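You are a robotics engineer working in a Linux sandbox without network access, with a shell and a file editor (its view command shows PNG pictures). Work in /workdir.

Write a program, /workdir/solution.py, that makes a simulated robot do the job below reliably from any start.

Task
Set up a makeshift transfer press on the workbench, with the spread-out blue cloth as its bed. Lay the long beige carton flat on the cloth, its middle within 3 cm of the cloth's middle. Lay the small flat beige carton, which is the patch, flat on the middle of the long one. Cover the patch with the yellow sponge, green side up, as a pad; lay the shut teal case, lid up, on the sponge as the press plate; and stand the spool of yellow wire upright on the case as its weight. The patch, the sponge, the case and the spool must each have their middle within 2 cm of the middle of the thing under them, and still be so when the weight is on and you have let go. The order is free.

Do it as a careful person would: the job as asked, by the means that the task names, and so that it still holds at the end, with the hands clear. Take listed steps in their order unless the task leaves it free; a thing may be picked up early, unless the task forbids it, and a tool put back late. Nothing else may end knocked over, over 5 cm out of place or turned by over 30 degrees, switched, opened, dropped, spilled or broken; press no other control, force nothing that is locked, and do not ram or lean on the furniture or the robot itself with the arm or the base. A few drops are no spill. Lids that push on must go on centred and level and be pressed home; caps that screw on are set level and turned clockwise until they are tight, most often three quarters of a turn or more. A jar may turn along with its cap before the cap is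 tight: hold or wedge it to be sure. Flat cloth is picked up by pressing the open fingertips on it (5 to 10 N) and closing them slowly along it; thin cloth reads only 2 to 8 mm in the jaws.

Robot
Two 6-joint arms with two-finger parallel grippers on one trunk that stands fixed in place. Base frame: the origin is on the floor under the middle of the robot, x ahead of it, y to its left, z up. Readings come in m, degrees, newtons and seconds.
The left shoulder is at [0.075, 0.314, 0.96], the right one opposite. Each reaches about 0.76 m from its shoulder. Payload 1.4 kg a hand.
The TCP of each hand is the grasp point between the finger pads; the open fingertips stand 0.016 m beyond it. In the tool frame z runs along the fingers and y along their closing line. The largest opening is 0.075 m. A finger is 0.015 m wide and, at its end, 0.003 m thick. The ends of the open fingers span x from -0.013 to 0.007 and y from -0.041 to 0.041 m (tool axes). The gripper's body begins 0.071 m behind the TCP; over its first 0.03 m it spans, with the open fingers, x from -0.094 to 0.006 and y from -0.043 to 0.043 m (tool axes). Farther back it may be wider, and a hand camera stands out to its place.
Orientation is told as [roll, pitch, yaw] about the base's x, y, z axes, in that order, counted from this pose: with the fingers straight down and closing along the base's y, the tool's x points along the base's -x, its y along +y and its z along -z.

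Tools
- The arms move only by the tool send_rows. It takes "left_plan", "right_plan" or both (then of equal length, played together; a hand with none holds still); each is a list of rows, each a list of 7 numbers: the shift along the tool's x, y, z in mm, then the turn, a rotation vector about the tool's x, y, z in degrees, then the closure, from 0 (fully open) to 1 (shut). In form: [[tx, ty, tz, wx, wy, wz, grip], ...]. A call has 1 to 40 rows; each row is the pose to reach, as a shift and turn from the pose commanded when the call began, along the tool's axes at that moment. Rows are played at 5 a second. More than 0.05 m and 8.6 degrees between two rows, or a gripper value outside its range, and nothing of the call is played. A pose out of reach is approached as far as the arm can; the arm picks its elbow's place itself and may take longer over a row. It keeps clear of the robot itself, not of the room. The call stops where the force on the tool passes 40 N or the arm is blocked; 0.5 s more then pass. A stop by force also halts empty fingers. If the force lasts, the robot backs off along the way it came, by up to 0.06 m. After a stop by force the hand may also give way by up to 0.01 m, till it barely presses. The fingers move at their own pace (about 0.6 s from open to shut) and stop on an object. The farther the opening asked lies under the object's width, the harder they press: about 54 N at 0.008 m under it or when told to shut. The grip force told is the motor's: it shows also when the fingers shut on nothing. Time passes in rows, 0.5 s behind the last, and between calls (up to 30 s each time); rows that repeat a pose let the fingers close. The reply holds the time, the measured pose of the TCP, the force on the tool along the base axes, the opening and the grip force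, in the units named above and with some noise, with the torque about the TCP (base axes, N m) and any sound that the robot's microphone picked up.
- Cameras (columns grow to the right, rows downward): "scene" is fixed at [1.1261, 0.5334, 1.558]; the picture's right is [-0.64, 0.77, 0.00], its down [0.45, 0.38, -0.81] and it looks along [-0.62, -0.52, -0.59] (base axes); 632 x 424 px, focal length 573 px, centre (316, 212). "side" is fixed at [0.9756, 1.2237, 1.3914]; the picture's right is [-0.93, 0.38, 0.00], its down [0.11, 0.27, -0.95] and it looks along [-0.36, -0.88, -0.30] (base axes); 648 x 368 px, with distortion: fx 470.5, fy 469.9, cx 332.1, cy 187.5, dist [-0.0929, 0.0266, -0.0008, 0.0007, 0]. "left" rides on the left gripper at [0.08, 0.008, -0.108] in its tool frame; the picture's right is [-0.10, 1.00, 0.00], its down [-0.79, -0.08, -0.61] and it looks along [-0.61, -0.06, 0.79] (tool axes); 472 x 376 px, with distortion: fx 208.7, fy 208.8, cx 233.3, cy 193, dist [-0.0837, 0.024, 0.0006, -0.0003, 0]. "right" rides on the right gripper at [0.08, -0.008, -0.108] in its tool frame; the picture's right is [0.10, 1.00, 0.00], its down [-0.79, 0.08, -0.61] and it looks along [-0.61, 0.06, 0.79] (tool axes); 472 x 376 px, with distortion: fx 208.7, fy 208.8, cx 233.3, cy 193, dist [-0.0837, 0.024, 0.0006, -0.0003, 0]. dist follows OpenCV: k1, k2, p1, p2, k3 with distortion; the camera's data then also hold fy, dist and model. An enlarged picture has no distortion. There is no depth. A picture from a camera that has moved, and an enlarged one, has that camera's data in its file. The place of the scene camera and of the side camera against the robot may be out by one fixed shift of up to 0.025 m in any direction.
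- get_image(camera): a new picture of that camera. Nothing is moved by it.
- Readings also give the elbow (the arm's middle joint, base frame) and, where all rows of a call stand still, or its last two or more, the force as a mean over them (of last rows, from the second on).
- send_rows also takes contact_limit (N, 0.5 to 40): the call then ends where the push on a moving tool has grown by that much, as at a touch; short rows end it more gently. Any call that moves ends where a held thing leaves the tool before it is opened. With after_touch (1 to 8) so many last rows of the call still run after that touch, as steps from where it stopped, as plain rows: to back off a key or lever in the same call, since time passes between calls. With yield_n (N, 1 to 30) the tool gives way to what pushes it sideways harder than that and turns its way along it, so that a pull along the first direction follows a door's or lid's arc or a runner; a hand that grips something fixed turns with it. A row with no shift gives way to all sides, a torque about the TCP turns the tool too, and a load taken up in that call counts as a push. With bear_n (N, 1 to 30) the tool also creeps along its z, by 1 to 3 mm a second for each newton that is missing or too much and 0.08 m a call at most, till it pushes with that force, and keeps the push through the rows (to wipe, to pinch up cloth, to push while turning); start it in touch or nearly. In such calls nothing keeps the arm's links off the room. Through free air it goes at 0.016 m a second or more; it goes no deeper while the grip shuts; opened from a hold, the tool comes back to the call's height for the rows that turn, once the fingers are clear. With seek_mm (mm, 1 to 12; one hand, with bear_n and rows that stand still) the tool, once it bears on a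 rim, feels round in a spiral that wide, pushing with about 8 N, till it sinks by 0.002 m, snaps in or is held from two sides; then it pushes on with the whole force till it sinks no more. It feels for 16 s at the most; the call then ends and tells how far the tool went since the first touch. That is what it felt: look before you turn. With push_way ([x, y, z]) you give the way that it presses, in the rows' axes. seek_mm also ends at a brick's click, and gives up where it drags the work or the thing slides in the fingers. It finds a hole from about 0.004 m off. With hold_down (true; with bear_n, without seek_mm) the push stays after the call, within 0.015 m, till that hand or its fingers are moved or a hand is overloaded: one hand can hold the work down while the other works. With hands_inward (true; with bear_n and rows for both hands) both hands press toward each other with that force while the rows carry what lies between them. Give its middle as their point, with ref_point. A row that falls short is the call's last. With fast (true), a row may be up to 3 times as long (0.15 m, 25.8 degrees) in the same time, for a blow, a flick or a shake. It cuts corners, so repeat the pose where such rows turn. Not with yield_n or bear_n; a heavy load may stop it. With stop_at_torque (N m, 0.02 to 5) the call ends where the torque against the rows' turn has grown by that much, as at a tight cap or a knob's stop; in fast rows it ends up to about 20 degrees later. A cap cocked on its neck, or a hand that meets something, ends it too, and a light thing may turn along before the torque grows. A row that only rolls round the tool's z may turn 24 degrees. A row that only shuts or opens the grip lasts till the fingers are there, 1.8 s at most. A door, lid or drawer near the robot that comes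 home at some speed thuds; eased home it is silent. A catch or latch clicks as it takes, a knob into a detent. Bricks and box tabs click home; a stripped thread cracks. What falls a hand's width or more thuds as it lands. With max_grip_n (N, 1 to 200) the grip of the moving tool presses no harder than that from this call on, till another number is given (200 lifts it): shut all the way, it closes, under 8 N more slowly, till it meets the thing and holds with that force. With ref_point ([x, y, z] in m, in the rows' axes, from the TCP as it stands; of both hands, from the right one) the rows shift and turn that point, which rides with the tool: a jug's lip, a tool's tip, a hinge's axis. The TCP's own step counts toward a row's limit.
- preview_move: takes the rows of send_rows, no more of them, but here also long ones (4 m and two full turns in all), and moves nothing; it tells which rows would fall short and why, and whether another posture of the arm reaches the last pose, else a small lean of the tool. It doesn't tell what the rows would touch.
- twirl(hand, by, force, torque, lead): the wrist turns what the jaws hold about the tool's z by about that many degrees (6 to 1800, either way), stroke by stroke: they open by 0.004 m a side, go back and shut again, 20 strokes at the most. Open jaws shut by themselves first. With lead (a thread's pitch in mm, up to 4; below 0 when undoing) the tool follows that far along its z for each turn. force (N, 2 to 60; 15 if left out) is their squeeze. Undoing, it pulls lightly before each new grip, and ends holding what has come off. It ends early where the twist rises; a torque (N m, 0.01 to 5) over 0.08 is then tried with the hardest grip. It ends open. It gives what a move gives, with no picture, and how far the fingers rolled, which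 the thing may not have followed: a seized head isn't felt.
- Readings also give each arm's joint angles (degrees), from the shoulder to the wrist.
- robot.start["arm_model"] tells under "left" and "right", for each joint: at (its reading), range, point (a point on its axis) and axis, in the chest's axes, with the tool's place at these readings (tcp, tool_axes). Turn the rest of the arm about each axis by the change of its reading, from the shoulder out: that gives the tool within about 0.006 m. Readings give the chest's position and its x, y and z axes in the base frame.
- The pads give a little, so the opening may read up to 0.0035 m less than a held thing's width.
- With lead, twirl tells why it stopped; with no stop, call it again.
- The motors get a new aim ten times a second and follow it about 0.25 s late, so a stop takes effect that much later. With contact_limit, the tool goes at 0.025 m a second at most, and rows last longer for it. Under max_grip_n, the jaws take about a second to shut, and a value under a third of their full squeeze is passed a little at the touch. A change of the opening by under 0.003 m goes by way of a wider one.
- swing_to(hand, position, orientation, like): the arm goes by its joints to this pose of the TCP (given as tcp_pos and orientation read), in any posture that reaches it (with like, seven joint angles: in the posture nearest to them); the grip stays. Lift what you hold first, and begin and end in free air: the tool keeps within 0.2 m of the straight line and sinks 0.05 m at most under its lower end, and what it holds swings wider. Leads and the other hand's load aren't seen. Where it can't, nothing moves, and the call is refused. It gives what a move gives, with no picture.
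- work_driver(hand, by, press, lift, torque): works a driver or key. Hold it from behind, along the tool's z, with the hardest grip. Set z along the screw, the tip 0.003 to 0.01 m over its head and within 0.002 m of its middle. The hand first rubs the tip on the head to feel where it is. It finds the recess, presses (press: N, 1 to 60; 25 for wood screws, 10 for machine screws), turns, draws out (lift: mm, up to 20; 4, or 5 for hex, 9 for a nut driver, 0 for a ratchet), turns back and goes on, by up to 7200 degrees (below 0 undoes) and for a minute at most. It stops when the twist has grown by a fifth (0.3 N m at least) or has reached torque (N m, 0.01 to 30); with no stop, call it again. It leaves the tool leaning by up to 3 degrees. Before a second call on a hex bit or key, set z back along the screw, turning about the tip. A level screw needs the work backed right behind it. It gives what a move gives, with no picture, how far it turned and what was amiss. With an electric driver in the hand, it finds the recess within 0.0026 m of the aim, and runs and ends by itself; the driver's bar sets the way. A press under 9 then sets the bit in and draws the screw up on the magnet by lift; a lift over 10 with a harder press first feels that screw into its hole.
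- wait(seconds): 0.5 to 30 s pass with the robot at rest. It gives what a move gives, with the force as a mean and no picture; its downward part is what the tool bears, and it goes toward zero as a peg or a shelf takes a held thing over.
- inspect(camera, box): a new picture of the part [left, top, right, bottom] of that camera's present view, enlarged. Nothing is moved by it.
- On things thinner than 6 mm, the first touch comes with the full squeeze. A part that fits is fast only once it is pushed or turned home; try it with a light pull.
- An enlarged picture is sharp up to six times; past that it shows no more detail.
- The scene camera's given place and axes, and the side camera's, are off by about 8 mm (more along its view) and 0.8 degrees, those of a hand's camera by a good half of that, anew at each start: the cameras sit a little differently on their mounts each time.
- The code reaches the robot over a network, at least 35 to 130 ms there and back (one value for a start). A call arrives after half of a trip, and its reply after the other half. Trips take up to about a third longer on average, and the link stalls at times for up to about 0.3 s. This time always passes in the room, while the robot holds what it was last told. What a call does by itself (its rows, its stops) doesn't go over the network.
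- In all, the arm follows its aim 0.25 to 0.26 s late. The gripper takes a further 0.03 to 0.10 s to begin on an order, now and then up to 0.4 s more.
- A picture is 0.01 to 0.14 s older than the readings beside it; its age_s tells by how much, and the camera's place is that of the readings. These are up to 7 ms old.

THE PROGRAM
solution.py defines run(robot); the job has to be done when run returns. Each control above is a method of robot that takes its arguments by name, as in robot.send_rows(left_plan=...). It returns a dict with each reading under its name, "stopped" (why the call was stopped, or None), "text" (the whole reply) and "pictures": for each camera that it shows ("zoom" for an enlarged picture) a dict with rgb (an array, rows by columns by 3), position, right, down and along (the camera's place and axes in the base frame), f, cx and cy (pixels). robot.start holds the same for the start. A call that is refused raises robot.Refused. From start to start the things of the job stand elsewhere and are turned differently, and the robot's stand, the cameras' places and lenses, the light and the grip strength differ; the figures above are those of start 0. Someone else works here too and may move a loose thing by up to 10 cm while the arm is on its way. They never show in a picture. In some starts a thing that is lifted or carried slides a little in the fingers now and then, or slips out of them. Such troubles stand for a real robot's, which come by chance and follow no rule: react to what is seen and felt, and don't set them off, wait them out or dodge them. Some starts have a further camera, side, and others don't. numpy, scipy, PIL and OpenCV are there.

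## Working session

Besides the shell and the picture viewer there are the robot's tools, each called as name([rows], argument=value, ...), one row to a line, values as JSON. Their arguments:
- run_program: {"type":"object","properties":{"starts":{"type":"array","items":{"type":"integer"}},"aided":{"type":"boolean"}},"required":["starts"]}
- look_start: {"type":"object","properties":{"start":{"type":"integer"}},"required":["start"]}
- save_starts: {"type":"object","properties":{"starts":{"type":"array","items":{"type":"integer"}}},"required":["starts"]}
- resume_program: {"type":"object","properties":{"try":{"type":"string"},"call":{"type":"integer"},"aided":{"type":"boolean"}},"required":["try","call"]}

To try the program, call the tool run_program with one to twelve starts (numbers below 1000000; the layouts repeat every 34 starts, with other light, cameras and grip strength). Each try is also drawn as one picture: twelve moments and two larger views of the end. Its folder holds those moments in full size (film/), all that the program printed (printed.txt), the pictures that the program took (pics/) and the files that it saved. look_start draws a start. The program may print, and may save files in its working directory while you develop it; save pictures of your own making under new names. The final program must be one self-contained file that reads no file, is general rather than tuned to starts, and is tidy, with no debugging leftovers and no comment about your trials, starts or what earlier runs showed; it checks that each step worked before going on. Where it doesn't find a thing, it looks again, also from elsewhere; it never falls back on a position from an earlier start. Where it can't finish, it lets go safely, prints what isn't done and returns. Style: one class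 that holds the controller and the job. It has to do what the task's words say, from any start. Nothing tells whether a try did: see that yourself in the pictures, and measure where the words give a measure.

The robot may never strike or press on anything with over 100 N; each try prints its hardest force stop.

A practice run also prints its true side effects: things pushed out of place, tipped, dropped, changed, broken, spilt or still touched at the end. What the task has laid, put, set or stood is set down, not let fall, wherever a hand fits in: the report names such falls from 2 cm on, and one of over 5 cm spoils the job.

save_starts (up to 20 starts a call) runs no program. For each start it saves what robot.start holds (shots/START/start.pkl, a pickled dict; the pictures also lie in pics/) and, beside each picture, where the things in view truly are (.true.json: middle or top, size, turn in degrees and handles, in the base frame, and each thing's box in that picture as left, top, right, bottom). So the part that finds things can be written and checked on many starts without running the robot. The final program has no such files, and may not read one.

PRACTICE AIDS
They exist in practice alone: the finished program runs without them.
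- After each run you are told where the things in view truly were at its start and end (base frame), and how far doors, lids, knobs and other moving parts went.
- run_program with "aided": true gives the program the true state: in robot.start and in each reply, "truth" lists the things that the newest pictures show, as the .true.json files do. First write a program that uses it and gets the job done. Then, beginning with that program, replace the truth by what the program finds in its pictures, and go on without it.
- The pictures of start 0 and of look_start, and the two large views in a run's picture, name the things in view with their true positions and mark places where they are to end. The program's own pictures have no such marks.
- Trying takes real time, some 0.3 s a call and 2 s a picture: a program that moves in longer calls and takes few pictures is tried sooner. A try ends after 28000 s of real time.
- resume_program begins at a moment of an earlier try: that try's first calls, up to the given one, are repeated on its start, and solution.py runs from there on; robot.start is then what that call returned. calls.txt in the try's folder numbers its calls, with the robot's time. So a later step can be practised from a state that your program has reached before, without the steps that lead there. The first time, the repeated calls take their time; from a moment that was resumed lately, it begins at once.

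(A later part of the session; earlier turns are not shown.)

```bash
cd /workdir; cat > dev/base.py <<'E'
import numpy as np, cv2, pickle, time
from scipy.spatial.transform import Rotation as Rot
R0=np.diag([-1.,1.,-1.])
def pose(r,h):
    return np.array(r[h+'_tcp_pos'],float), Rot.from_euler('xyz',r[h+'_orientation'],degrees=True).as_matrix()@R0
def ori(az,tilt,roll=0):
    return Rot.from_euler('z',az,degrees=True).as_matrix()@Rot.from_euler('y',-tilt,degrees=True).as_matrix()@R0@Rot.from_euler('z',roll,degrees=True).as_matrix()
class X:
    def __init__(s,robot):
        s.robot=robot; s.r=robot.start; s.log=[('start',robot.start)]; s.g={'left':0.,'right':0.}
    def call(s,name,tag='',**k):
        r=getattr(s.robot,name)(**k); s.log.append((tag or name,r))
        if 'left_tcp_pos' in r: s.r=r
        return r
    def move(s,h,p,R=None,step=0.025,rstep=6,hold=0,tag='',**k):
        p0,Q=pose(s.r,h); R=Q if R is None else R
        d=Q.T@(np.array(p)-p0); w=Rot.from_matrix(Q.T@R).as_rotvec(degrees=True)
        n=int(min(38,max(1,np.ceil(max(np.linalg.norm(d)/step,np.linalg.norm(w)/rstep)))))
        rows=[[*map(float,d*1000*i/n),*map(float,w*i/n),s.g[h]] for i in range(1,n+1)]
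        rows+=[rows[-1]]*hold
        r=s.call('send_rows',tag,**{h+'_plan':rows},**k)
        p1,Q1=pose(r,h)
        print(tag,h,'t',r['clock'],'p',p1,'err',np.round((p1-p)*1000,1),'rot',np.round(Rot.from_matrix(Q1@R.T).as_rotvec(degrees=True),1),'F',r[h+'_contact_force'],'q',r[h+'_joint angles'],r['stopped'])
        return r
    def grip(s,h,g,n=3,**k):
        s.g[h]=g
        r=s.call('send_rows','grip',**{h+'_plan':[[0,0,0,0,0,0,g]]*n},**k)
        print('grip',h,g,r[h+'_finger_gap'],r[h+'_grip_force'],r['stopped'])
        return r
    def save(s):
        pickle.dump(s.log,open('log.pkl','wb'))
E
cat > dev/e1.py <<'E'
def run(robot):
    x=X(robot)
    try:
        p,R=pose(x.r,'left'); r=x.move('left',p+[-.05,0,.15],ori(0,20),tag='up')
        print(r['text']); print(r.keys(), r['pictures'].keys())
        r=x.move('left',[.45,.25,1.05],ori(-30,30),tag='l')
        for tilt,z in ((20,1.03),(45,1.0),(60,1.0)):
            P=np.array([.50,-.08,z])
            for i in range(2): r=x.move('right',P,ori(27,tilt),tag=f'tilt{tilt}')
            r=x.call('get_image',camera='right')
            r=x.call('get_image',camera='scene')
        print(r['text'], r.keys())
        r=x.call('inspect',camera='scene',box=[150,50,400,300]); print(r['text'],{k:v for k,v in r['pictures']['zoom'].items() if k!='rgb'},r['pictures']['zoom']['rgb'].shape)
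        r=x.call('inspect',camera='right',box=[150,120,330,280]); print(r['text'],{k:v for k,v in r['pictures']['zoom'].items() if k!='rgb'},r['pictures']['zoom']['rgb'].shape)
        r=x.call('get_image',camera='left')
        r=x.call('get_image',camera='side')
        x.move('right',[.5,-.08,.90],step=.005,contact_limit=4,tag='down60')
        print(x.r['text'])
        r=x.call('get_image',camera='scene')
        r=x.call('get_image',camera='left')
        r=x.call('get_image',camera='right')
        x.move('right',[.5,-.08,1.0],tag='up')
        for tilt in (50,40,20):
            for i in range(2): x.move('right',[.5,-.08,.97],ori(27,tilt),tag='t')
            x.move('right',[.5,-.08,.89],step=.005,contact_limit=4,tag=f'down{tilt}')
            r=x.call('get_image',camera='right')
            x.move('right',[.5,-.08,.97],tag='up')
        r=robot.preview_move(right_plan=[[0,0,300,0,0,0,0]]); print(r)
    finally:
        x.save()
E
cat dev/base.py dev/e1.py > solution.py
```

```text
(no output)
```

run_program(starts=[1], aided=true)

```text
start 1: the program ran to its end; ended at 26 s after 39 calls; force stops 0; side effects: none; picture: runs/003_start1/film.png
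truly, at the start (base frame, m): test leads carton middle [0.741, 0.067, 0.908], turned 90.0 degrees; microfibre cloth middle [0.474, -0.069, 0.903], its own corners [[0.654, -0.224, 0.903], [0.627, 0.099, 0.904], [0.305, 0.079, 0.903], [0.331, -0.243, 0.905]], 100% lying open; bits carton middle [0.556, 0.14, 0.906], turned -70.0 degrees; sponge middle [0.481, -0.404, 0.916]; teal bit case middle [0.445, 0.155, 0.908], turned 90.0 degrees; small yellow wire spool middle [0.73, -0.289, 0.92], turned -61.0 degrees; bit case lid middle [0.445, 0.155, 0.921], turned 90.0 degrees; right steel bench drawer middle [0.721, 0.016, 0.778], slid to 0.0 (shut 0.0, open 0.415)
truly, at the end (base frame, m): test leads carton middle [0.741, 0.067, 0.908], turned 90.0 degrees; microfibre cloth middle [0.474, -0.069, 0.903], its own corners [[0.654, -0.224, 0.903], [0.627, 0.099, 0.904], [0.305, 0.079, 0.903], [0.331, -0.243, 0.905]], 100% lying open; bits carton middle [0.556, 0.14, 0.906], turned -70.0 degrees; sponge middle [0.481, -0.404, 0.916]; teal bit case middle [0.445, 0.155, 0.908], turned 90.0 degrees; small yellow wire spool middle [0.73, -0.289, 0.92], turned -61.0 degrees; bit case lid middle [0.445, 0.155, 0.921], turned 90.0 degrees; right steel bench drawer middle [0.721, 0.016, 0.778], slid to 0.0 (shut 0.0, open 0.415); pliers middle [0.901, 0.014, 0.908], turned 120.0 degrees
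truly, parts that move: right steel bench drawer slides from 0 (shut) to 415 (open) mm: 0 at the start, 0 to 0 on the way, 0 at the end
ot [-0.2  0.4  0.1] F [-9.8, -5.4, -4.9] q [26.6, 45.1, 0.0, 43.8, 71.5, 89.9, -0.3] stopped in row 2 (right hand): the force on the tool changed by as much as was asked; the commanded pose now lies on the row's line, as far along as the tool got
up right t 26.0 p [ 0.5014 -0.0807  0.9738] err [ 1.4 -0.7  3.8] rot [ 0.1  0.  -0.2] F [-7.1, -3.2, -3.6] q [26.4, 46.7, 0.0, 40.0, 73.6, 89.8, -0.3] None
{'stopped': None, 'text': 'right hand would fall short: row 1 (row 1: the arm is stretched; short by 0.051 m and 0.0 degrees; no clear posture reaches the last pose from here; it does with the tool turned by [7.0, -13.0, 0.0] degrees about the base axes)', 'right hand would fall short': 'row 1 (row 1: the arm is stretched; short by 0.051 m and 0.0 degrees; no clear posture reaches the last pose from here; it does with the tool turned by [7.0, -13.0, 0.0] degrees about the base axes)', 'truth': [{'name': 'test leads carton', 'centre': [0.741, 0.067, 0.908], 'size': [0.049, 0.168, 0.016], 'yaw': 90.0, 'tilt': 0, 'foot_top_z': [0.9, 0.916]}, {'name': 'microfibre cloth', 'centre': [0.474, -0.069, 0.903], 'corners': [[0.305, 0.079, 0.903], [0.331, -0.243, 0.905], [0.654, -0.224, 0.903], [0.627, 0.099, 0.904]], 'top_z': 0.906, 'own_corners': [[0.654, -0.224, 0.903], [0.627, 0.099, 0.904], [0.305, 0.079, 0.903], [0.331, -0.243, 0.905]], 'lies_open': 1.0}, {'name': 'bits carton', 'centre': [0.556, 0.14, 0.906], 'size': [0.03, 0.042, 0.012], 'yaw': -70.0, 'tilt': 0, 'foot_top_z': [0.9, 0.912]}, {'name': 'sponge', 'centre': [0.481, -0.404, 0.916], 'corners': [[0.436, -0.374, 0.929], [0.436, -0.434, 0.903], [0.526, -0.434, 0.903], [0.526, -0.374, 0.903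]], 'top_z': 0.932}, {'name': 'teal bit case', 'centre': [0.445, 0.155, 0.908], 'size': [0.05, 0.07, 0.016], 'yaw': 90.0, 'tilt': 0, 'foot_top_z': [0.9, 0.916]}, {'name': 'small yellow wire spool', 'centre': [0.73, -0.289, 0.92], 'size': [0.056, 0.056, 0.04], 'yaw': -61.0, 'tilt': 0, 'foot_top_z': [0.9, 0.94]}, {'name': 'bit case lid', 'centre': [0.445, 0.155, 0.921], 'size': [0.05, 0.07, 0.01], 'yaw': 90.0, 'tilt': 0, 'foot_top_z': [0.916, 0.926]}, {'name': 'right steel bench drawer', 'centre': [0.721, 0.016, 0.778], 'handles': [[0.721, 0.198, 0.798]], 'moves': 'slides', 'axis': [0.0, 1.0, 0.0], 'now': 0.0, 'shut_open': [0.0, 0.415]}, {'name': 'pliers', 'centre': [0.901, 0.014, 0.908], 'size': [0.173, 0.04, 0.016], 'yaw': 120.0, 'tilt': 1, 'foot_top_z': [0.898, 0.917], 'handles': [[0.915, -0.025, 0.907]]}], 'pictures': {}}
```

```bash
cd /workdir/runs/003_start1; ls . pics film; cut -c1-420 printed.txt | grep -v "^left_\|^chest" | head -120; cat calls.txt | head -8
```

```text
.:
calls.txt
film
film.png
log.pkl
pics
printed.txt
solution.py

film:
00_0s.png
01_6s.png
02_6s.png
03_7s.png
04_9s.png
05_11s.png
06_11s.png
07_13s.png
08_18s.png
09_23s.png
10_23s.png
11_26s.png

pics:
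000_left.json
000_left.png
000_right.json
000_right.png
000_scene.json
000_scene.png
000_side.json
000_side.png
006_right.json
006_right.png
007_scene.json
007_scene.png
010_right.json
010_right.png
011_scene.json
011_scene.png
014_right.json
014_right.png
015_scene.json
015_scene.png
016_zoom.json
016_zoom.png
017_zoom.json
017_zoom.png
018_left.json
018_left.png
019_side.json
019_side.png
021_scene.json
021_scene.png
022_left.json
022_left.png
023_right.json
023_right.png
028_right.json
028_right.png
034_right.json
034_right.png
040_right.json
040_right.png
up left t 2.0 p [0.4495 0.3016 1.0332] err [ 3.2  0.3 -2.4] rot [ 0.2 -0.  -0.1] F [5.3, -0.2, 3.2] q [-0.2, 18.6, 0.0, 70.4, 70.9, 90.0, -0.3] None
clock: 2.0
right_tcp_pos: [0.4941, -0.2989, 1.0339]
right_orientation: [-0.5, -27.9, 0.6]
right_contact_force: [-0.2, 0.6, -0.2]
right_torque: [-0.02, -0.01, 0.0]
right_finger_gap: 0.0748
right_grip_force: 0.0
right_joint angles: [0.3, 21.2, 0.0, 68.7, 62.2, 90.4, -0.3]
right_elbow: [0.1732, -0.2994, 1.2043]
left joints allow a turn about the tool's z of: [120.0, -120.0]
dict_keys(['stopped', 'text', 'clock', 'left_tcp_pos', 'left_orientation', 'left_contact_force', 'left_torque', 'left_finger_gap', 'left_grip_force', 'left_joint angles', 'left_elbow', 'right_tcp_pos', 'right_orientation', 'right_contact_force', 'right_torque', 'right_finger_gap', 'right_grip_force', 'right_joint angles', 'right_elbow', "left joints allow a turn about the tool's z of", 'chest position', 'chest axes',
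l left t 3.7 p [0.4477 0.2517 1.0499] err [-2.3  1.7 -0.1] rot [-0.   0.8  0.5] F [2.3, -0.1, 1.6] q [4.2, 11.9, 0.0, 77.1, 64.2, 77.6, -22.2] None
tilt20 right t 5.9 p [ 0.4958 -0.1122  1.0299] err [ -4.2 -32.2  -0.1] rot [ 0.  -0.9 -3.6] F [-5.7, -2.3, -3.5] q [23.4, 48.4, 0.0, 22.9, 87.8, 90.4, 0.0] None
tilt20 right t 6.8 p [ 0.4973 -0.1045  1.0295] err [ -2.7 -24.5  -0.5] rot [ 0.4 -1.5 -2.8] F [-4.9, -2.4, -2.9] q [24.2, 49.4, 0.0, 21.4, 87.7, 90.3, -0.1] None
tilt45 right t 8.3 p [ 0.5017 -0.0787  1.0002] err [1.7 1.3 0.2] rot [ 0.3 -0.5 -0.1] F [-3.6, -3.4, -1.8] q [26.5, 17.9, 0.0, 88.4, 28.1, 89.7, -0.2] None
tilt45 right t 9.1 p [ 0.4955 -0.082   0.998 ] err [-4.5 -2.  -2. ] rot [-0.2  0.6 -0. ] F [-5.0, -3.0, -2.2] q [26.5, 17.3, 0.0, 89.1, 29.2, 89.6, -0.3] None
tilt60 right t 10.3 p [ 0.5039 -0.0777  0.9964] err [ 3.9  2.3 -3.6] rot [-0.2  0.7  0.2] F [4.5, 2.6, 1.5] q [26.4, 10.5, 0.0, 107.7, 2.6, 89.3, -0.3] None
tilt60 right t 11.3 p [ 0.5001 -0.0794  0.9999] err [ 0.1  0.6 -0.1] rot [ 0.1 -0.1  0.2] F [1.4, 0.0, -1.5] q [26.5, 9.1, 0.0, 109.1, 1.8, 89.4, -0.3] None
taken dict_keys(['stopped', 'text', 'taken', 'truth', 'pictures'])
1.70 times; it has an f, cx and cy of its own {'position': array([ 1.2385, -0.1474,  1.4987]), 'right': array([0.0184, 0.9998, 0.    ]), 'down': array([ 0.5822, -0.0107, -0.813 ]), 'along': array([-0.8129,  0.015 , -0.5823]), 'f': 889.5, 'cx': 385.5, 'cy': 274.8, 'age_s': 0.058} (424, 632, 3)
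2.29 times; it has an f, cx and cy of its own {'position': array([ 0.3847, -0.1458,  0.987 ]), 'right': array([-0.498 ,  0.8633, -0.0829]), 'down': array([-0.1572,  0.0042,  0.9876]), 'along': array([0.8529, 0.5048, 0.1336]), 'f': 476.9, 'cx': 219.6, 'cy': 171.5, 'age_s': 0.026} (376, 472, 3)
down60 right t 12.6 p [ 0.5001 -0.0795  0.9984] err [ 0.1  0.5 98.4] rot [ 0.1 -0.2 -0.1] F [2.8, 0.6, 0.3] q [26.4, 9.1, 0.0, 109.6, 1.1, 89.4, -0.3] stopped in row 2 (right hand): the force on the tool changed by as much as was asked; the commanded pose now lies on the row's line, as far along as the tool got
clock: 12.6
right_tcp_pos: [0.5001, -0.0795, 0.9984]
right_orientation: [0.1, -60.3, 27.0]
right_contact_force: [2.8, 0.6, 0.3]
right_torque: [0.0, 0.07, -0.01]
right_finger_gap: 0.0748
right_grip_force: 0.1
right_joint angles: [26.4, 9.1, 0.0, 109.6, 1.1, 89.4, -0.3]
right_elbow: [0.1143, -0.2724, 1.2214]
right joints allow a turn about the tool's z of: [120.0, -120.0]
stopped in row 2 (right hand): the force on the tool changed by as much as was asked; the commanded pose now lies on the row's line, as far along as the tool got
up right t 13.6 p [ 0.4999 -0.0792  0.9985] err [-0.1  0.8 -1.5] rot [0. 0. 0.] F [2.7, 1.4, -0.6] q [26.5, 9.1, 0.0, 109.6, 1.1, 89.4, -0.3] None
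t right t 14.5 p [ 0.4971 -0.0803  0.9753] err [-2.9 -0.3  5.3] rot [ 0.4 -0.8  0.2] F [-7.6, -4.4, -2.8] q [26.6, 14.1, 0.0, 102.3, 12.7, 89.5, -0.4] None
t right t 15.3 p [ 0.5004 -0.0802  0.9693] err [ 0.4 -0.2 -0.7] rot [-0.2  0.   0.1] F [-3.0, -1.0, -1.1] q [26.4, 15.6, 0.0, 101.1, 13.4, 89.5, -0.5] None
down50 right t 16.2 p [ 0.5006 -0.0799  0.9679] err [ 0.6  0.1 77.9] rot [ 0.   0.1 -0. ] F [-0.9, 0.0, -1.0] q [26.4, 15.8, 0.0, 101.1, 13.4, 89.5, -0.5] stopped in row 2 (right hand): the force on the tool changed by as much as was asked; the commanded pose now lies on the row's line, as far along as the tool got
up right t 17.0 p [ 0.5002 -0.0803  0.9693] err [ 0.2 -0.3 -0.7] rot [-0.3  0.2 -0. ] F [-3.1, -2.1, -1.5] q [26.5, 15.8, 0.0, 100.6, 14.1, 89.7, -0.6] None
t right t 18.0 p [ 0.4993 -0.0811  0.9736] err [-0.7 -1.1  3.6] rot [-0.  -0.2  0.1] F [-6.1, -2.5, -3.0] q [26.4, 21.8, 0.0, 86.5, 31.6, 89.7, -0.6] None
t right t 18.7 p [ 0.4997 -0.0801  0.9716] err [-0.3 -0.1  1.6] rot [-0.1 -0.   0. ] F [-2.5, -1.6, -1.2] q [26.5, 22.1, 0.0, 86.3, 31.5, 89.7, -0.5] None
down40 right t 21.1 p [ 0.4992 -0.0804  0.9384] err [-0.8 -0.4 48.4] rot [-0.2  0.6 -0. ] F [-4.1, -1.8, -2.1] q [26.5, 23.5, 0.0, 91.8, 25.3, 89.6, -0.4] stopped in row 9 (right hand): the force on the tool changed by as much as was asked; the commanded pose now lies on the row's line, as far along as the tool got
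up right t 22.1 p [ 0.5008 -0.0786  0.9638] err [ 0.8  1.4 -6.2] rot [-0.2  0.4  0.1] F [-5.1, -3.6, -3.5] q [26.6, 23.6, 0.0, 85.6, 32.0, 89.7, -0.4] None
t right t 23.5 p [ 0.5018 -0.08    0.9859] err [ 1.8  0.  15.9] rot [ 0.9 -1.5 -0.2] F [-4.9, -2.3, -2.2] q [26.4, 44.8, 0.0, 40.9, 72.6, 89.8, -0.3] None
t right t 24.3 p [ 0.4996 -0.0808  0.9714] err [-0.4 -0.8  1.4] rot [ 0.  -0.1 -0.2] F [2.3, 0.8, 1.9] q [26.5, 44.9, 0.0, 43.8, 71.2, 89.9, -0.3] None
down20 right t 25.2 p [ 0.4985 -0.0807  0.9702] err [-1.5 -0.7 80.2] rot [-0.2  0.4  0.1] F [-9.8, -5.4, -4.9] q [26.6, 45.1, 0.0, 43.8, 71.5, 89.9, -0.3] stopped in row 2 (right hand): the force on the tool changed by as much as was asked; the commanded pose now lies on the row's line, as far along as the tool got
up right t 26.0 p [ 0.5014 -0.0807  0.9738] err [ 1.4 -0.7  3.8] rot [ 0.1  0.  -0.2] F [-7.1, -3.2, -3.6] q [26.4, 46.7, 0.0, 40.0, 73.6, 89.8, -0.3] None
{'stopped': None, 'text': 'right hand would fall short: row 1 (row 1: the arm is stretched; short by 0.051 m and 0.0 degrees; no clear posture reaches the last pose from here; it does with the tool turned by [7.0, -13.0, 0.0] degrees about the base axes)', 'right hand would fall short': 'row 1 (row 1: the arm is stretched; short by 0.051 m and 0.0 degrees; no clear posture reaches the last pose from here; it does wit
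1 2.0 s send_rows
2 3.7 s send_rows
3 5.9 s send_rows
4 6.8 s send_rows
5 6.8 s get_image
6 6.9 s get_image
7 8.3 s send_rows
8 9.1 s send_rows
```

View /workdir/runs/003_start1/film.png

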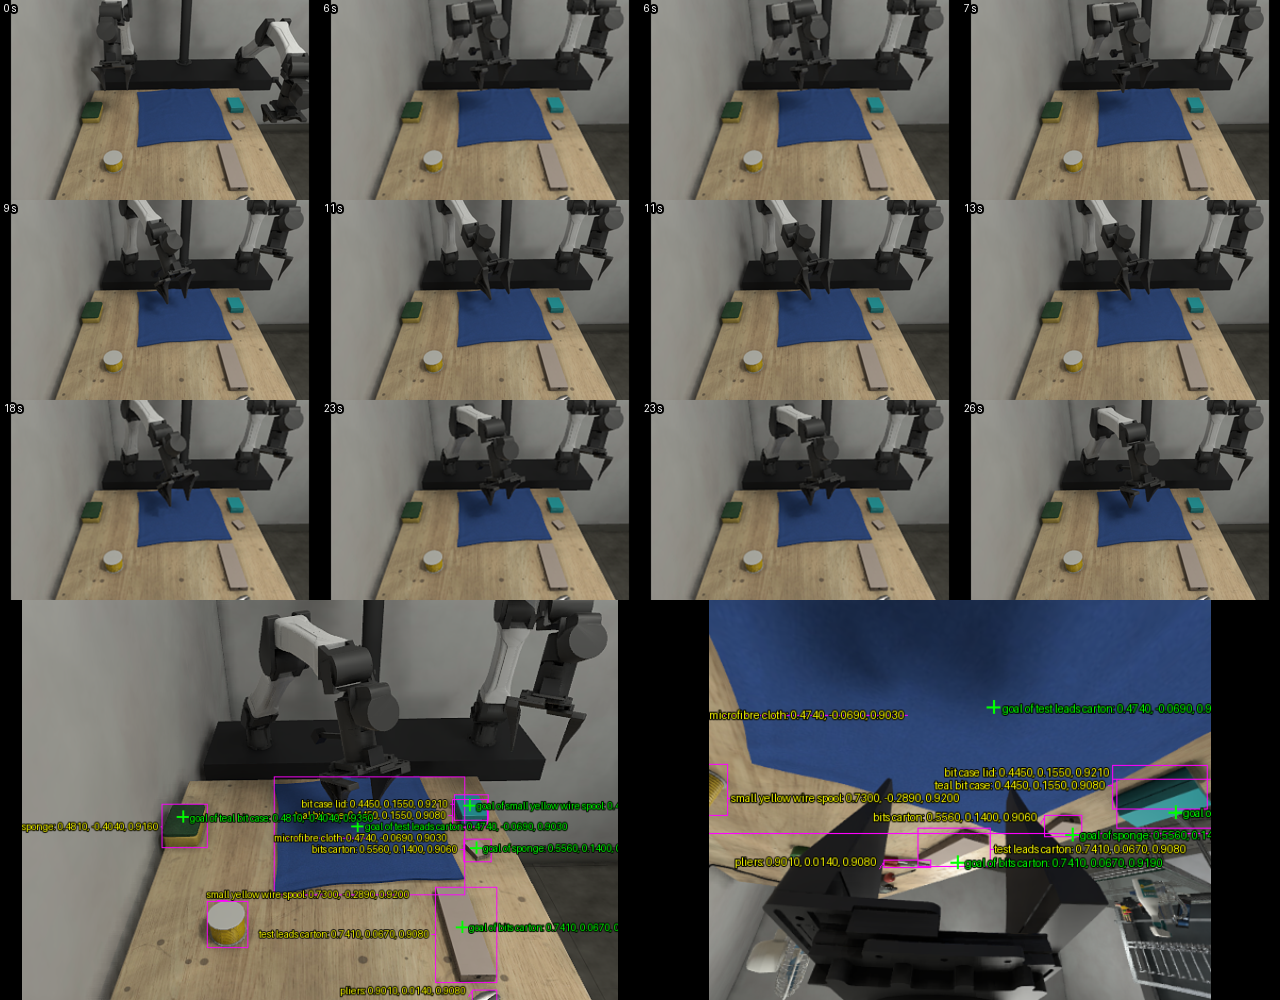

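```bash
cd /workdir; cat > dev/mont.py <<'E'
import sys
from PIL import Image, ImageDraw
def mont(files,out,cols=3,scale=1.0):
    ims=[Image.open(f).convert('RGB') for f in files]
    ims=[i.resize((int(i.width*scale),int(i.height*scale)),Image.LANCZOS) for i in ims]
    w=max(i.width for i in ims); h=max(i.height for i in ims)
    M=Image.new('RGB',(w*min(cols,len(ims)),h*((len(ims)+cols-1)//cols)))
    for k,(i,f) in enumerate(zip(ims,files)):
        ImageDraw.Draw(i).text((3,3),f.split('/')[-1],fill=(255,0,0)); M.paste(i,((k%cols)*w,(k//cols)*h))
    M.save(out)
if __name__=='__main__': mont(sys.argv[3:],'/workdir/dev/v.png',int(sys.argv[1]),float(sys.argv[2]))
E
cd runs/003_start1/pics; python3 ../../../dev/mont.py 3 1 006_right.png 010_right.png 014_right.png 016_zoom.png 017_zoom.png 018_left.png 019_side.png 034_right.png 040_right.png
```

```text
(no output)
```

View /workdir/dev/v.png

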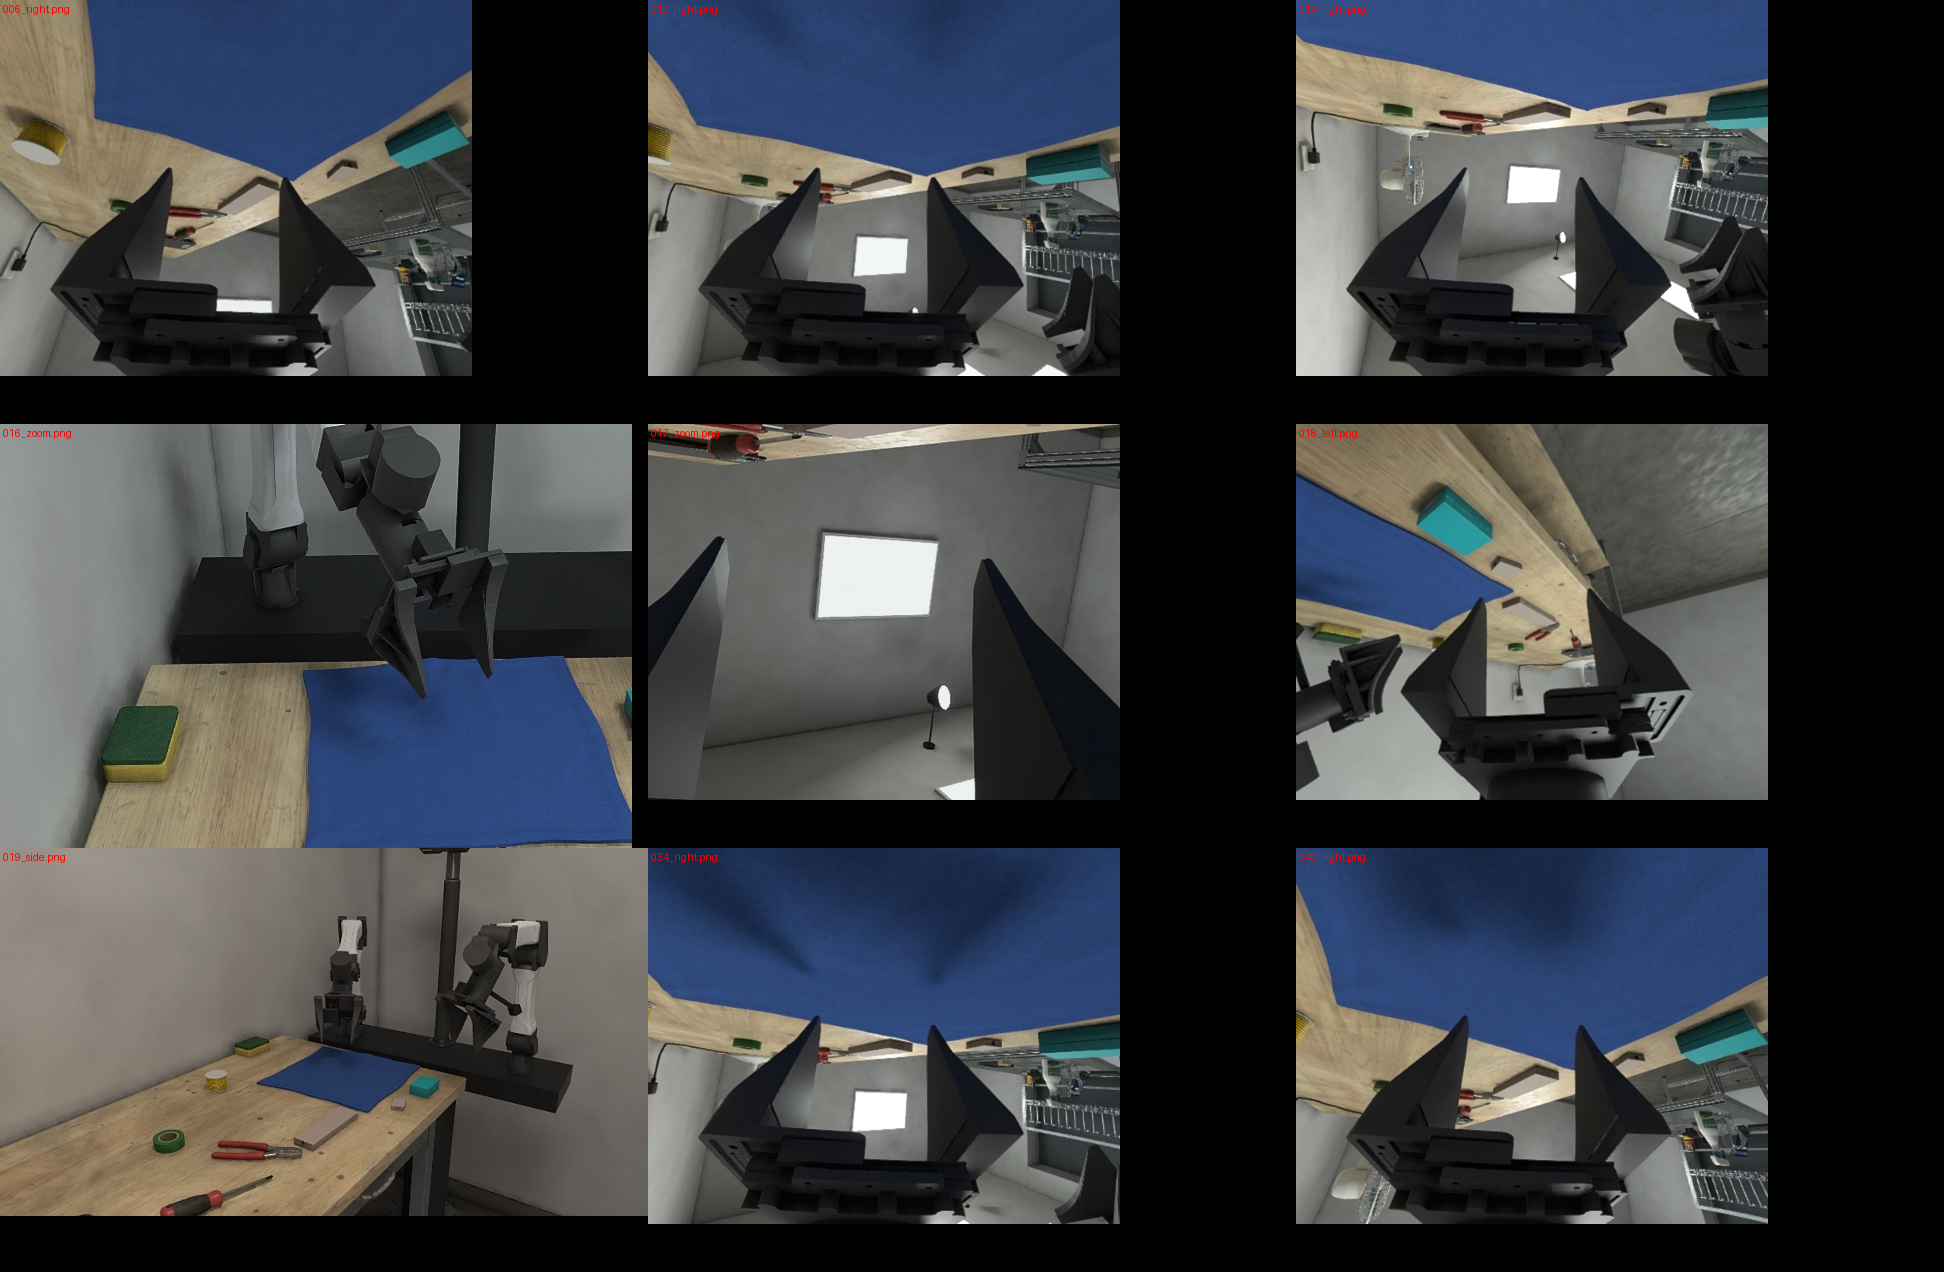

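```bash
cd /workdir; cat >> dev/base.py <<'E'
    def bear(s,h,n,way=(0,0,-1),rows=8,tag='bear',shift=None,**k):
        p0,Q=pose(s.r,h)
        d=np.zeros(3) if shift is None else Q.T@np.array(shift)*1000
        r=s.call('send_rows',tag,**{h+'_plan':[[*map(float,d*i/rows),0,0,0,s.g[h]] for i in range(1,rows+1)]},bear_n=n,push_way=[float(v) for v in Q.T@np.array(way,float)],**k)
        p1,Q1=pose(r,h)
        print(tag,h,'t',r['clock'],'p',p1,'moved',np.round((p1-p0)*1000,1),'rot',np.round(Rot.from_matrix(Q1@Q.T).as_rotvec(degrees=True),1),'F',r[h+'_contact_force'],r['stopped'], {k:v for k,v in r.items() if not k.startswith(('left','right','chest')) and k not in('text','truth','pictures','clock','stopped')})
        return r
    def look(s,c,tag=''):
        r=s.call('get_image',tag or 'pic',camera=c); s.log[-1]=(s.log[-1][0],dict(s.r,**r)); return r
E
cat > dev/e2.py <<'E'
def run(robot):
    x=X(robot)
    try:
        p,R=pose(x.r,'left'); r=x.move('left',p+[-.05,0,.15],ori(0,20),tag='up')
        def at(r,z,az=12): return [.06+r*np.cos(np.radians(az)),-.3+r*np.sin(np.radians(az)),z]
        for tilt,roll,g,r in ((30,0,0,.55),(45,0,0,.6),(55,0,0,.62),(65,0,0,.62),(65,0,1,.62),(65,45,1,.62),(65,90,1,.62),(80,90,1,.7),(80,90,0,.7),(80,60,1,.7),(80,110,1,.7)):
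            x.g['right']=g
            az=0 if roll else 2
            x.move('right',at(r,1.03,az),ori(az,tilt,roll),tag=f'== {tilt} {roll} {g}')
            x.move('right',at(r,.98 if roll else .965,az),ori(az,tilt,roll),tag='t')
            for i in range(2):
                x.bear('right',2,rows=25 if i==0 else 8)
            x.look('right'); x.look('side')
            x.move('right',at(r,1.03,az),tag='up')
    finally:
        x.save()
E
cat dev/base.py dev/e2.py > solution.py
```

```text
(no output)
```

run_program(starts=[8], aided=true)

```text
start 8: the program ran to its end; ended at 133 s after 78 calls; force stops 0; side effects: none; picture: runs/004_start8/film.png
truly, at the start (base frame, m): test leads carton middle [0.671, 0.162, 0.908], turned 90.0 degrees; microfibre cloth middle [0.474, -0.069, 0.903], its own corners [[0.654, -0.224, 0.903], [0.627, 0.099, 0.904], [0.305, 0.079, 0.903], [0.331, -0.243, 0.905]], 100% lying open; bits carton middle [0.511, 0.136, 0.906], turned -115.0 degrees; sponge middle [0.445, -0.386, 0.916]; teal bit case middle [0.419, 0.155, 0.908], turned 90.0 degrees; small yellow wire spool middle [0.575, -0.285, 0.92], turned -149.0 degrees; bit case lid middle [0.419, 0.155, 0.921], turned 90.0 degrees
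truly, at the end (base frame, m): test leads carton middle [0.671, 0.162, 0.908], turned 90.0 degrees; microfibre cloth middle [0.474, -0.069, 0.903], its own corners [[0.654, -0.224, 0.903], [0.627, 0.099, 0.904], [0.305, 0.079, 0.903], [0.331, -0.243, 0.905]], 100% lying open; bits carton middle [0.511, 0.136, 0.906], turned -115.0 degrees; sponge middle [0.445, -0.386, 0.916]; teal bit case middle [0.419, 0.155, 0.908], turned 90.0 degrees; small yellow wire spool middle [0.578, -0.281, 0.92], turned -149.0 degrees; bit case lid middle [0.419, 0.155, 0.921], turned 90.0 degrees; insulating tape middle [0.949, -0.161, 0.909], turned 90.0 degrees; pliers middle [0.875, 0.014, 0.908], turned 120.0 degrees; right steel bench drawer middle [0.721, 0.016, 0.778], slid to 0.0 (shut 0.0, open 0.415); cross screwdriver middle [1.009, 0.059, 0.915], turned 165.0 degrees
truly, parts that move: right steel bench drawer slides from 0 (shut) to 415 (open) mm: 0 at the start, 0 to 0 on the way, 0 at the end
443] moved [  1.2   0.1 -41.8] rot [ 0.1 -2.3 -0. ] F [-1.1, -0.8, 3.7] None {}
bear right t 95.3 p [ 0.7656 -0.2992  0.9455] moved [0.5 0.  1.2] rot [ 0.1 -1.  -0. ] F [-5.9, -0.7, 4.6] None {}
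up right t 96.8 p [ 0.7619 -0.2989  0.9809] err [  1.9   1.1 -49.1] rot [0.4 5.1 0. ] F [-7.0, -0.9, -1.2] q [-4.6, 53.6, 0.0, 71.3, -23.9, 85.1, 89.8] None
== 80 90 0 right t 97.8 p [ 0.7607 -0.3004  1.0307] err [ 0.7 -0.4  0.7] rot [-0.1 -0.3  0.2] F [2.4, -0.6, -1.8] q [-4.8, 49.5, 0.0, 68.1, -17.8, 85.2, 89.1] None
t right t 99.0 p [ 0.7595 -0.3     1.006 ] err [-0.5  0.  26. ] rot [-0.2 -1.7 -0.2] F [0.8, -1.3, 3.1] q [-4.6, 51.2, 0.0, 72.2, -25.1, 85.6, 89.2] None
bear right t 104.6 p [ 0.7606 -0.3     0.967 ] moved [  1.1   0.  -39. ] rot [-0.  -2.3  0. ] F [-2.8, -0.3, 4.2] None {}
bear right t 106.8 p [ 0.7611 -0.2997  0.9678] moved [0.5 0.3 0.8] rot [ 0.1 -1.2  0. ] F [-3.5, -0.9, 5.7] None {}
up right t 108.1 p [ 0.7608 -0.2997  0.9737] err [  0.8   0.3 -56.3] rot [0.5 6.  0. ] F [3.6, -0.6, -2.4] q [-4.6, 53.9, 0.0, 72.4, -25.5, 85.6, 89.5] None
== 80 60 1 right t 109.9 p [ 0.7592 -0.3009  1.0333] err [-0.8 -0.9  3.3] rot [-0.5 -0.4 -0.1] F [-6.5, -0.1, -3.4] q [-4.1, 48.6, 0.0, 64.0, -13.0, 86.2, 58.9] None
t right t 111.1 p [ 0.7612 -0.3011  1.0091] err [ 1.2 -1.1 29.1] rot [-0.3 -2.3 -0.1] F [-2.2, -0.6, 1.6] q [-4.1, 50.4, 0.0, 68.2, -20.9, 86.2, 59.2] None
bear right t 116.7 p [ 0.7625 -0.3002  0.9648] moved [  1.3   0.9 -44.3] rot [ 0.6 -1.4 -0. ] F [-0.2, -0.4, 4.3] None {}
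bear right t 118.9 p [ 0.7625 -0.2997  0.9661] moved [0.  0.5 1.3] rot [ 0.2 -0.7  0.1] F [-1.3, -1.3, 4.6] None {}
up right t 120.2 p [ 0.761  -0.2996  0.98  ] err [  1.    0.4 -50. ] rot [ 0.1  4.5 -0.2] F [-6.1, -0.6, -2.0] q [-4.0, 52.4, 0.0, 69.2, -21.4, 86.3, 59.9] None
== 80 110 1 right t 122.7 p [ 0.7614 -0.2988  1.0381] err [1.4 1.2 8.1] rot [-0.9 -0.8  0.2] F [13.1, -0.8, -1.5] q [-4.3, 49.5, 0.0, 70.0, -20.3, 85.7, 108.3] None
t right t 124.0 p [ 0.758  -0.298   0.9989] err [-2.   2.  18.9] rot [-0.1 -1.3  0.1] F [6.3, -0.6, 1.2] q [-4.2, 52.3, 0.0, 75.1, -28.8, 85.7, 109.3] None
bear right t 129.6 p [ 0.759  -0.2987  0.9633] moved [  1.   -0.7 -35.6] rot [-0.2 -2.5 -0.1] F [-4.5, 1.0, 4.6] None {}
bear right t 131.8 p [ 0.759  -0.2987  0.9641] moved [0.  0.  0.8] rot [-0.1 -1.3  0. ] F [-3.5, 1.1, 5.3] None {}
up right t 133.2 p [ 0.761  -0.2996  0.9731] err [  1.    0.4 -56.9] rot [0.4 6.2 0.1] F [1.8, 0.6, -3.8] q [-4.4, 54.9, 0.0, 74.1, -27.9, 85.5, 109.1] None
```

```bash
cd /workdir/runs/004_start8; cut -c1-170 printed.txt; cd pics;  python3 ../../../dev/mont.py 3 1 $(ls *_side.png | sed -n '2,10p')
```

```text
up left t 0.8 p [0.3033 0.301  1.0327] err [  50.    0. -150.] rot [ 0.4 20.7 -0.2] F [0.0, 0.5, -0.4] q [0.0, 5.0, 0.0, 87.5, 88.2, 90.3, -0.2] None
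== 30 0 0 right t 2.2 p [ 0.58   -0.2891  1.0306] err [-29.7  -8.3   0.6] rot [-0.3  0.2 -0.8] F [-4.2, -0.9, -0.3] q [1.3, 52.6, 0.0, 17.2, 80.4, 90.3, 0.0] None
t right t 3.5 p [ 0.6091 -0.2815  0.9591] err [-0.6 -0.7 -5.9] rot [-0.   1.  -0.1] F [-0.5, -0.3, -0.4] q [1.9, 52.3, 0.0, 35.5, 63.1, 90.0, 0.1] None
bear right t 9.1 p [ 0.6095 -0.2803  0.9219] moved [  0.4   1.2 -37.2] rot [ 0.  -0.8  0.1] F [7.9, 0.3, 4.9] None {}
bear right t 11.3 p [ 0.6093 -0.2803  0.9215] moved [-0.2  0.  -0.4] rot [ 0.  -0.3  0. ] F [0.5, -1.0, 3.1] None {}
up right t 12.8 p [ 0.6132 -0.2807  0.9899] err [  3.5   0.1 -40.1] rot [ 0.  -1.2  0. ] F [-7.7, -0.2, -2.1] q [2.0, 56.5, 0.0, 20.8, 71.3, 90.0, 0.0] None
== 45 0 0 right t 14.0 p [ 0.6544 -0.2785  1.0047] err [ -5.2   0.6 -25.3] rot [-0.1  3.7  0.3] F [1.1, -0.5, -0.3] q [2.0, 60.6, 0.0, 13.5, 64.6, 89.9, -0.1] None
t right t 15.1 p [ 0.6671 -0.2777  0.9794] err [ 7.5  1.4 14.4] rot [ 0.1 -2.2  0.3] F [14.1, 0.4, 3.2] q [2.1, 46.3, 0.0, 50.0, 36.4, 89.8, -0.1] None
bear right t 20.7 p [ 0.6655 -0.2766  0.9242] moved [ -1.6   1.1 -55.2] rot [ 0.  -0.1  0.1] F [8.0, -0.1, 4.9] None {}
bear right t 22.9 p [ 0.6655 -0.2766  0.9239] moved [ 0.   0.  -0.3] rot [ 0.1 -0.1 -0.2] F [6.0, -0.1, 4.1] None {}
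up right t 24.7 p [ 0.6595 -0.2782  1.0306] err [-0.1  0.9  0.6] rot [ 0.1 -1.1 -0. ] F [-10.6, -0.9, -5.0] q [2.1, 46.0, 0.0, 39.3, 46.2, 89.8, 0.1] None
== 55 0 0 right t 25.6 p [ 0.6801 -0.2768  1.0085] err [  0.5   1.6 -21.5] rot [0.  2.7 0.2] F [5.4, -0.6, 0.7] q [2.1, 45.8, 0.0, 47.4, 34.5, 89.9, 0.1] None
t right t 26.6 p [ 0.6822 -0.2787  0.9692] err [ 2.6 -0.3  4.2] rot [ 0.1 -0.5 -0. ] F [9.8, 0.0, 2.0] q [1.9, 42.3, 0.0, 64.5, 17.7, 89.9, 0.1] None
bear right t 32.2 p [ 0.6842 -0.2787  0.9282] moved [  2.   0. -41.] rot [ 0.  -2.2 -0.1] F [-0.6, 0.7, 2.6] None {}
bear right t 34.4 p [ 0.6852 -0.2785  0.9238] moved [ 1.   0.2 -4.4] rot [ 0.1 -0.3  0.1] F [0.1, 0.1, 4.3] None {}
up right t 36.2 p [ 0.6806 -0.2773  1.0033] err [  1.    1.1 -26.7] rot [-0.1  2.1  0.2] F [5.7, 0.0, -1.3] q [2.1, 41.5, 0.0, 58.5, 24.2, 89.9, 0.1] None
== 65 0 0 right t 37.2 p [ 0.6809 -0.2786  1.0336] err [ 1.3 -0.2  3.6] rot [-0.2  0.2 -0.4] F [2.0, -0.1, -0.6] q [2.1, 34.7, 0.0, 69.3, 11.2, 90.5, 0.1] None
t right t 38.4 p [ 0.68   -0.2796  0.9823] err [ 0.4 -1.2 17.3] rot [-0.  -1.8 -0.3] F [4.3, 0.0, 2.4] q [1.9, 35.0, 0.0, 82.3, -4.1, 90.2, 0.0] None
bear right t 44.0 p [ 0.6793 -0.2797  0.9473] moved [ -0.7  -0.1 -35. ] rot [-0.   0.2  0. ] F [0.9, 0.4, 4.7] None {}
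bear right t 46.2 p [ 0.6793 -0.2798  0.9473] moved [ 0.  -0.1  0. ] rot [0. 0. 0.] F [1.1, -0.1, 5.3] None {}
up right t 47.8 p [ 0.68   -0.2784  1.0046] err [  0.4  -0.  -25.4] rot [-0.1  1.5  0.1] F [1.7, 0.8, -3.4] q [2.1, 34.8, 0.0, 76.0, 4.1, 90.3, 0.0] None
== 65 0 1 right t 49.3 p [ 0.6792 -0.2788  1.0307] err [-0.4 -0.4  0.7] rot [-0.   0.1 -0.1] F [-2.8, 0.0, -3.1] q [2.0, 34.2, 0.0, 71.0, 9.9, 90.1, 0.0] None
t right t 50.5 p [ 0.6804 -0.2785  0.9875] err [ 0.8 -0.1 22.5] rot [ 0.  -1.6 -0.1] F [0.9, -0.2, 3.1] q [2.0, 34.9, 0.0, 81.0, -2.6, 90.1, 0.0] None
bear right t 56.0 p [ 0.6801 -0.2781  0.9473] moved [ -0.3   0.4 -40.2] rot [-0.   0.1  0.1] F [1.3, -0.1, 6.6] None {}
bear right t 58.2 p [ 0.6801 -0.278   0.9473] moved [0.  0.1 0. ] rot [-0.  -0.  -0.1] F [2.4, -0.8, 5.7] None {}
up right t 59.8 p [ 0.6793 -0.2786  1.0065] err [ -0.3  -0.2 -23.5] rot [-0.1  1.4 -0.1] F [-0.7, -0.4, -3.1] q [2.0, 34.6, 0.0, 76.0, 4.4, 90.1, 0.0] None
== 65 45 1 right t 62.0 p [ 0.6817 -0.2969  1.0287] err [ 1.7  3.1 -1.3] rot [-0.1  0.1  0.5] F [5.3, -0.5, 1.3] q [-3.4, 33.9, 0.0, 74.4, 6.9, 86.5, 43.3] None
t right t 63.0 p [ 0.6794 -0.2995  0.9952] err [-0.6  0.5 15.2] rot [-0.1 -1.4  0.2] F [2.9, 0.2, 2.3] q [-3.7, 34.0, 0.0, 83.3, -3.6, 86.5, 43.3] None
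bear right t 68.6 p [ 0.6792 -0.2994  0.9368] moved [ -0.2   0.1 -58.4] rot [ 0.1 -0.8  0.2] F [0.8, -0.3, 5.1] None {}
bear right t 70.8 p [ 0.6793 -0.2991  0.9367] moved [ 0.1  0.3 -0.1] rot [ 0.4 -0.1  0.1] F [-1.3, -0.1, 4.7] None {}
up right t 72.4 p [ 0.6809 -0.2997  1.0001] err [  0.9   0.3 -29.9] rot [ 0.1  2.2 -0.2] F [-2.9, 0.8, -3.2] q [-3.8, 34.5, 0.0, 80.2, 0.2, 86.0, 43.6] None
== 65 90 1 right t 74.5 p [ 0.6817 -0.301   1.0335] err [ 1.7 -1.   3.5] rot [-0.5 -0.2 -0.2] F [3.3, -0.4, 1.5] q [-5.3, 31.6, 0.0, 83.6, -0.2, 85.6, 87.4] None
t right t 75.7 p [ 0.6796 -0.2993  0.9976] err [-0.4  0.7 17.6] rot [-0.4 -1.4  0. ] F [4.5, -1.2, 2.2] q [-5.3, 33.2, 0.0, 90.7, -10.2, 85.4, 87.5] None
bear right t 81.3 p [ 0.6835 -0.301   0.9611] moved [  3.9  -1.7 -36.5] rot [-0.  -2.4 -0.1] F [0.5, -1.6, 4.1] None {}
bear right t 83.5 p [ 0.6845 -0.3015  0.9616] moved [ 1.  -0.5  0.5] rot [-0.  -0.9 -0.1] F [-0.5, 1.0, 4.9] None {}
up right t 84.9 p [ 0.678  -0.3009  0.9891] err [ -2.   -0.9 -40.9] rot [ 0.6  4.9 -0. ] F [-0.9, 0.2, -3.5] q [-5.4, 33.6, 0.0, 90.6, -8.9, 85.2, 87.9] None
== 80 90 1 right t 86.3 p [ 0.7576 -0.3022  1.045 ] err [-2.4 -2.2 15. ] rot [-0.3 -0.6 -0.1] F [-12.7, 0.2, -0.5] q [-4.9, 47.8, 0.0, 68.0, -16.5, 85.3, 88.9] None
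t right t 87.5 p [ 0.7639 -0.2993  0.9861] err [3.9 0.7 6.1] rot [ 0.1 -0.9  0.2] F [2.9, -0.4, 1.9] q [-4.7, 53.9, 0.0, 71.0, -25.8, 85.2, 89.3] None
bear right t 93.1 p [ 0.7651 -0.2992  0.9443] moved [  1.2   0.1 -41.8] rot [ 0.1 -2.3 -0. ] F [-1.1, -0.8, 3.7] None {}
bear right t 95.3 p [ 0.7656 -0.2992  0.9455] moved [0.5 0.  1.2] rot [ 0.1 -1.  -0. ] F [-5.9, -0.7, 4.6] None {}
up right t 96.8 p [ 0.7619 -0.2989  0.9809] err [  1.9   1.1 -49.1] rot [0.4 5.1 0. ] F [-7.0, -0.9, -1.2] q [-4.6, 53.6, 0.0, 71.3, -23.9, 85.1, 89.8] None
== 80 90 0 right t 97.8 p [ 0.7607 -0.3004  1.0307] err [ 0.7 -0.4  0.7] rot [-0.1 -0.3  0.2] F [2.4, -0.6, -1.8] q [-4.8, 49.5, 0.0, 68.1, -17.8, 85.2, 89.1] None
t right t 99.0 p [ 0.7595 -0.3     1.006 ] err [-0.5  0.  26. ] rot [-0.2 -1.7 -0.2] F [0.8, -1.3, 3.1] q [-4.6, 51.2, 0.0, 72.2, -25.1, 85.6, 89.2] None
bear right t 104.6 p [ 0.7606 -0.3     0.967 ] moved [  1.1   0.  -39. ] rot [-0.  -2.3  0. ] F [-2.8, -0.3, 4.2] None {}
bear right t 106.8 p [ 0.7611 -0.2997  0.9678] moved [0.5 0.3 0.8] rot [ 0.1 -1.2  0. ] F [-3.5, -0.9, 5.7] None {}
up right t 108.1 p [ 0.7608 -0.2997  0.9737] err [  0.8   0.3 -56.3] rot [0.5 6.  0. ] F [3.6, -0.6, -2.4] q [-4.6, 53.9, 0.0, 72.4, -25.5, 85.6, 89.5] None
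== 80 60 1 right t 109.9 p [ 0.7592 -0.3009  1.0333] err [-0.8 -0.9  3.3] rot [-0.5 -0.4 -0.1] F [-6.5, -0.1, -3.4] q [-4.1, 48.6, 0.0, 64.0, -13.0, 86.2, 58.9] None
t right t 111.1 p [ 0.7612 -0.3011  1.0091] err [ 1.2 -1.1 29.1] rot [-0.3 -2.3 -0.1] F [-2.2, -0.6, 1.6] q [-4.1, 50.4, 0.0, 68.2, -20.9, 86.2, 59.2] None
bear right t 116.7 p [ 0.7625 -0.3002  0.9648] moved [  1.3   0.9 -44.3] rot [ 0.6 -1.4 -0. ] F [-0.2, -0.4, 4.3] None {}
bear right t 118.9 p [ 0.7625 -0.2997  0.9661] moved [0.  0.5 1.3] rot [ 0.2 -0.7  0.1] F [-1.3, -1.3, 4.6] None {}
up right t 120.2 p [ 0.761  -0.2996  0.98  ] err [  1.    0.4 -50. ] rot [ 0.1  4.5 -0.2] F [-6.1, -0.6, -2.0] q [-4.0, 52.4, 0.0, 69.2, -21.4, 86.3, 59.9] None
== 80 110 1 right t 122.7 p [ 0.7614 -0.2988  1.0381] err [1.4 1.2 8.1] rot [-0.9 -0.8  0.2] F [13.1, -0.8, -1.5] q [-4.3, 49.5, 0.0, 70.0, -20.3, 85.7, 108.3] None
t right t 124.0 p [ 0.758  -0.298   0.9989] err [-2.   2.  18.9] rot [-0.1 -1.3  0.1] F [6.3, -0.6, 1.2] q [-4.2, 52.3, 0.0, 75.1, -28.8, 85.7, 109.3] None
bear right t 129.6 p [ 0.759  -0.2987  0.9633] moved [  1.   -0.7 -35.6] rot [-0.2 -2.5 -0.1] F [-4.5, 1.0, 4.6] None {}
bear right t 131.8 p [ 0.759  -0.2987  0.9641] moved [0.  0.  0.8] rot [-0.1 -1.3  0. ] F [-3.5, 1.1, 5.3] None {}
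up right t 133.2 p [ 0.761  -0.2996  0.9731] err [  1.    0.4 -56.9] rot [0.4 6.2 0.1] F [1.8, 0.6, -3.8] q [-4.4, 54.9, 0.0, 74.1, -27.9, 85.5, 109.1] None
```

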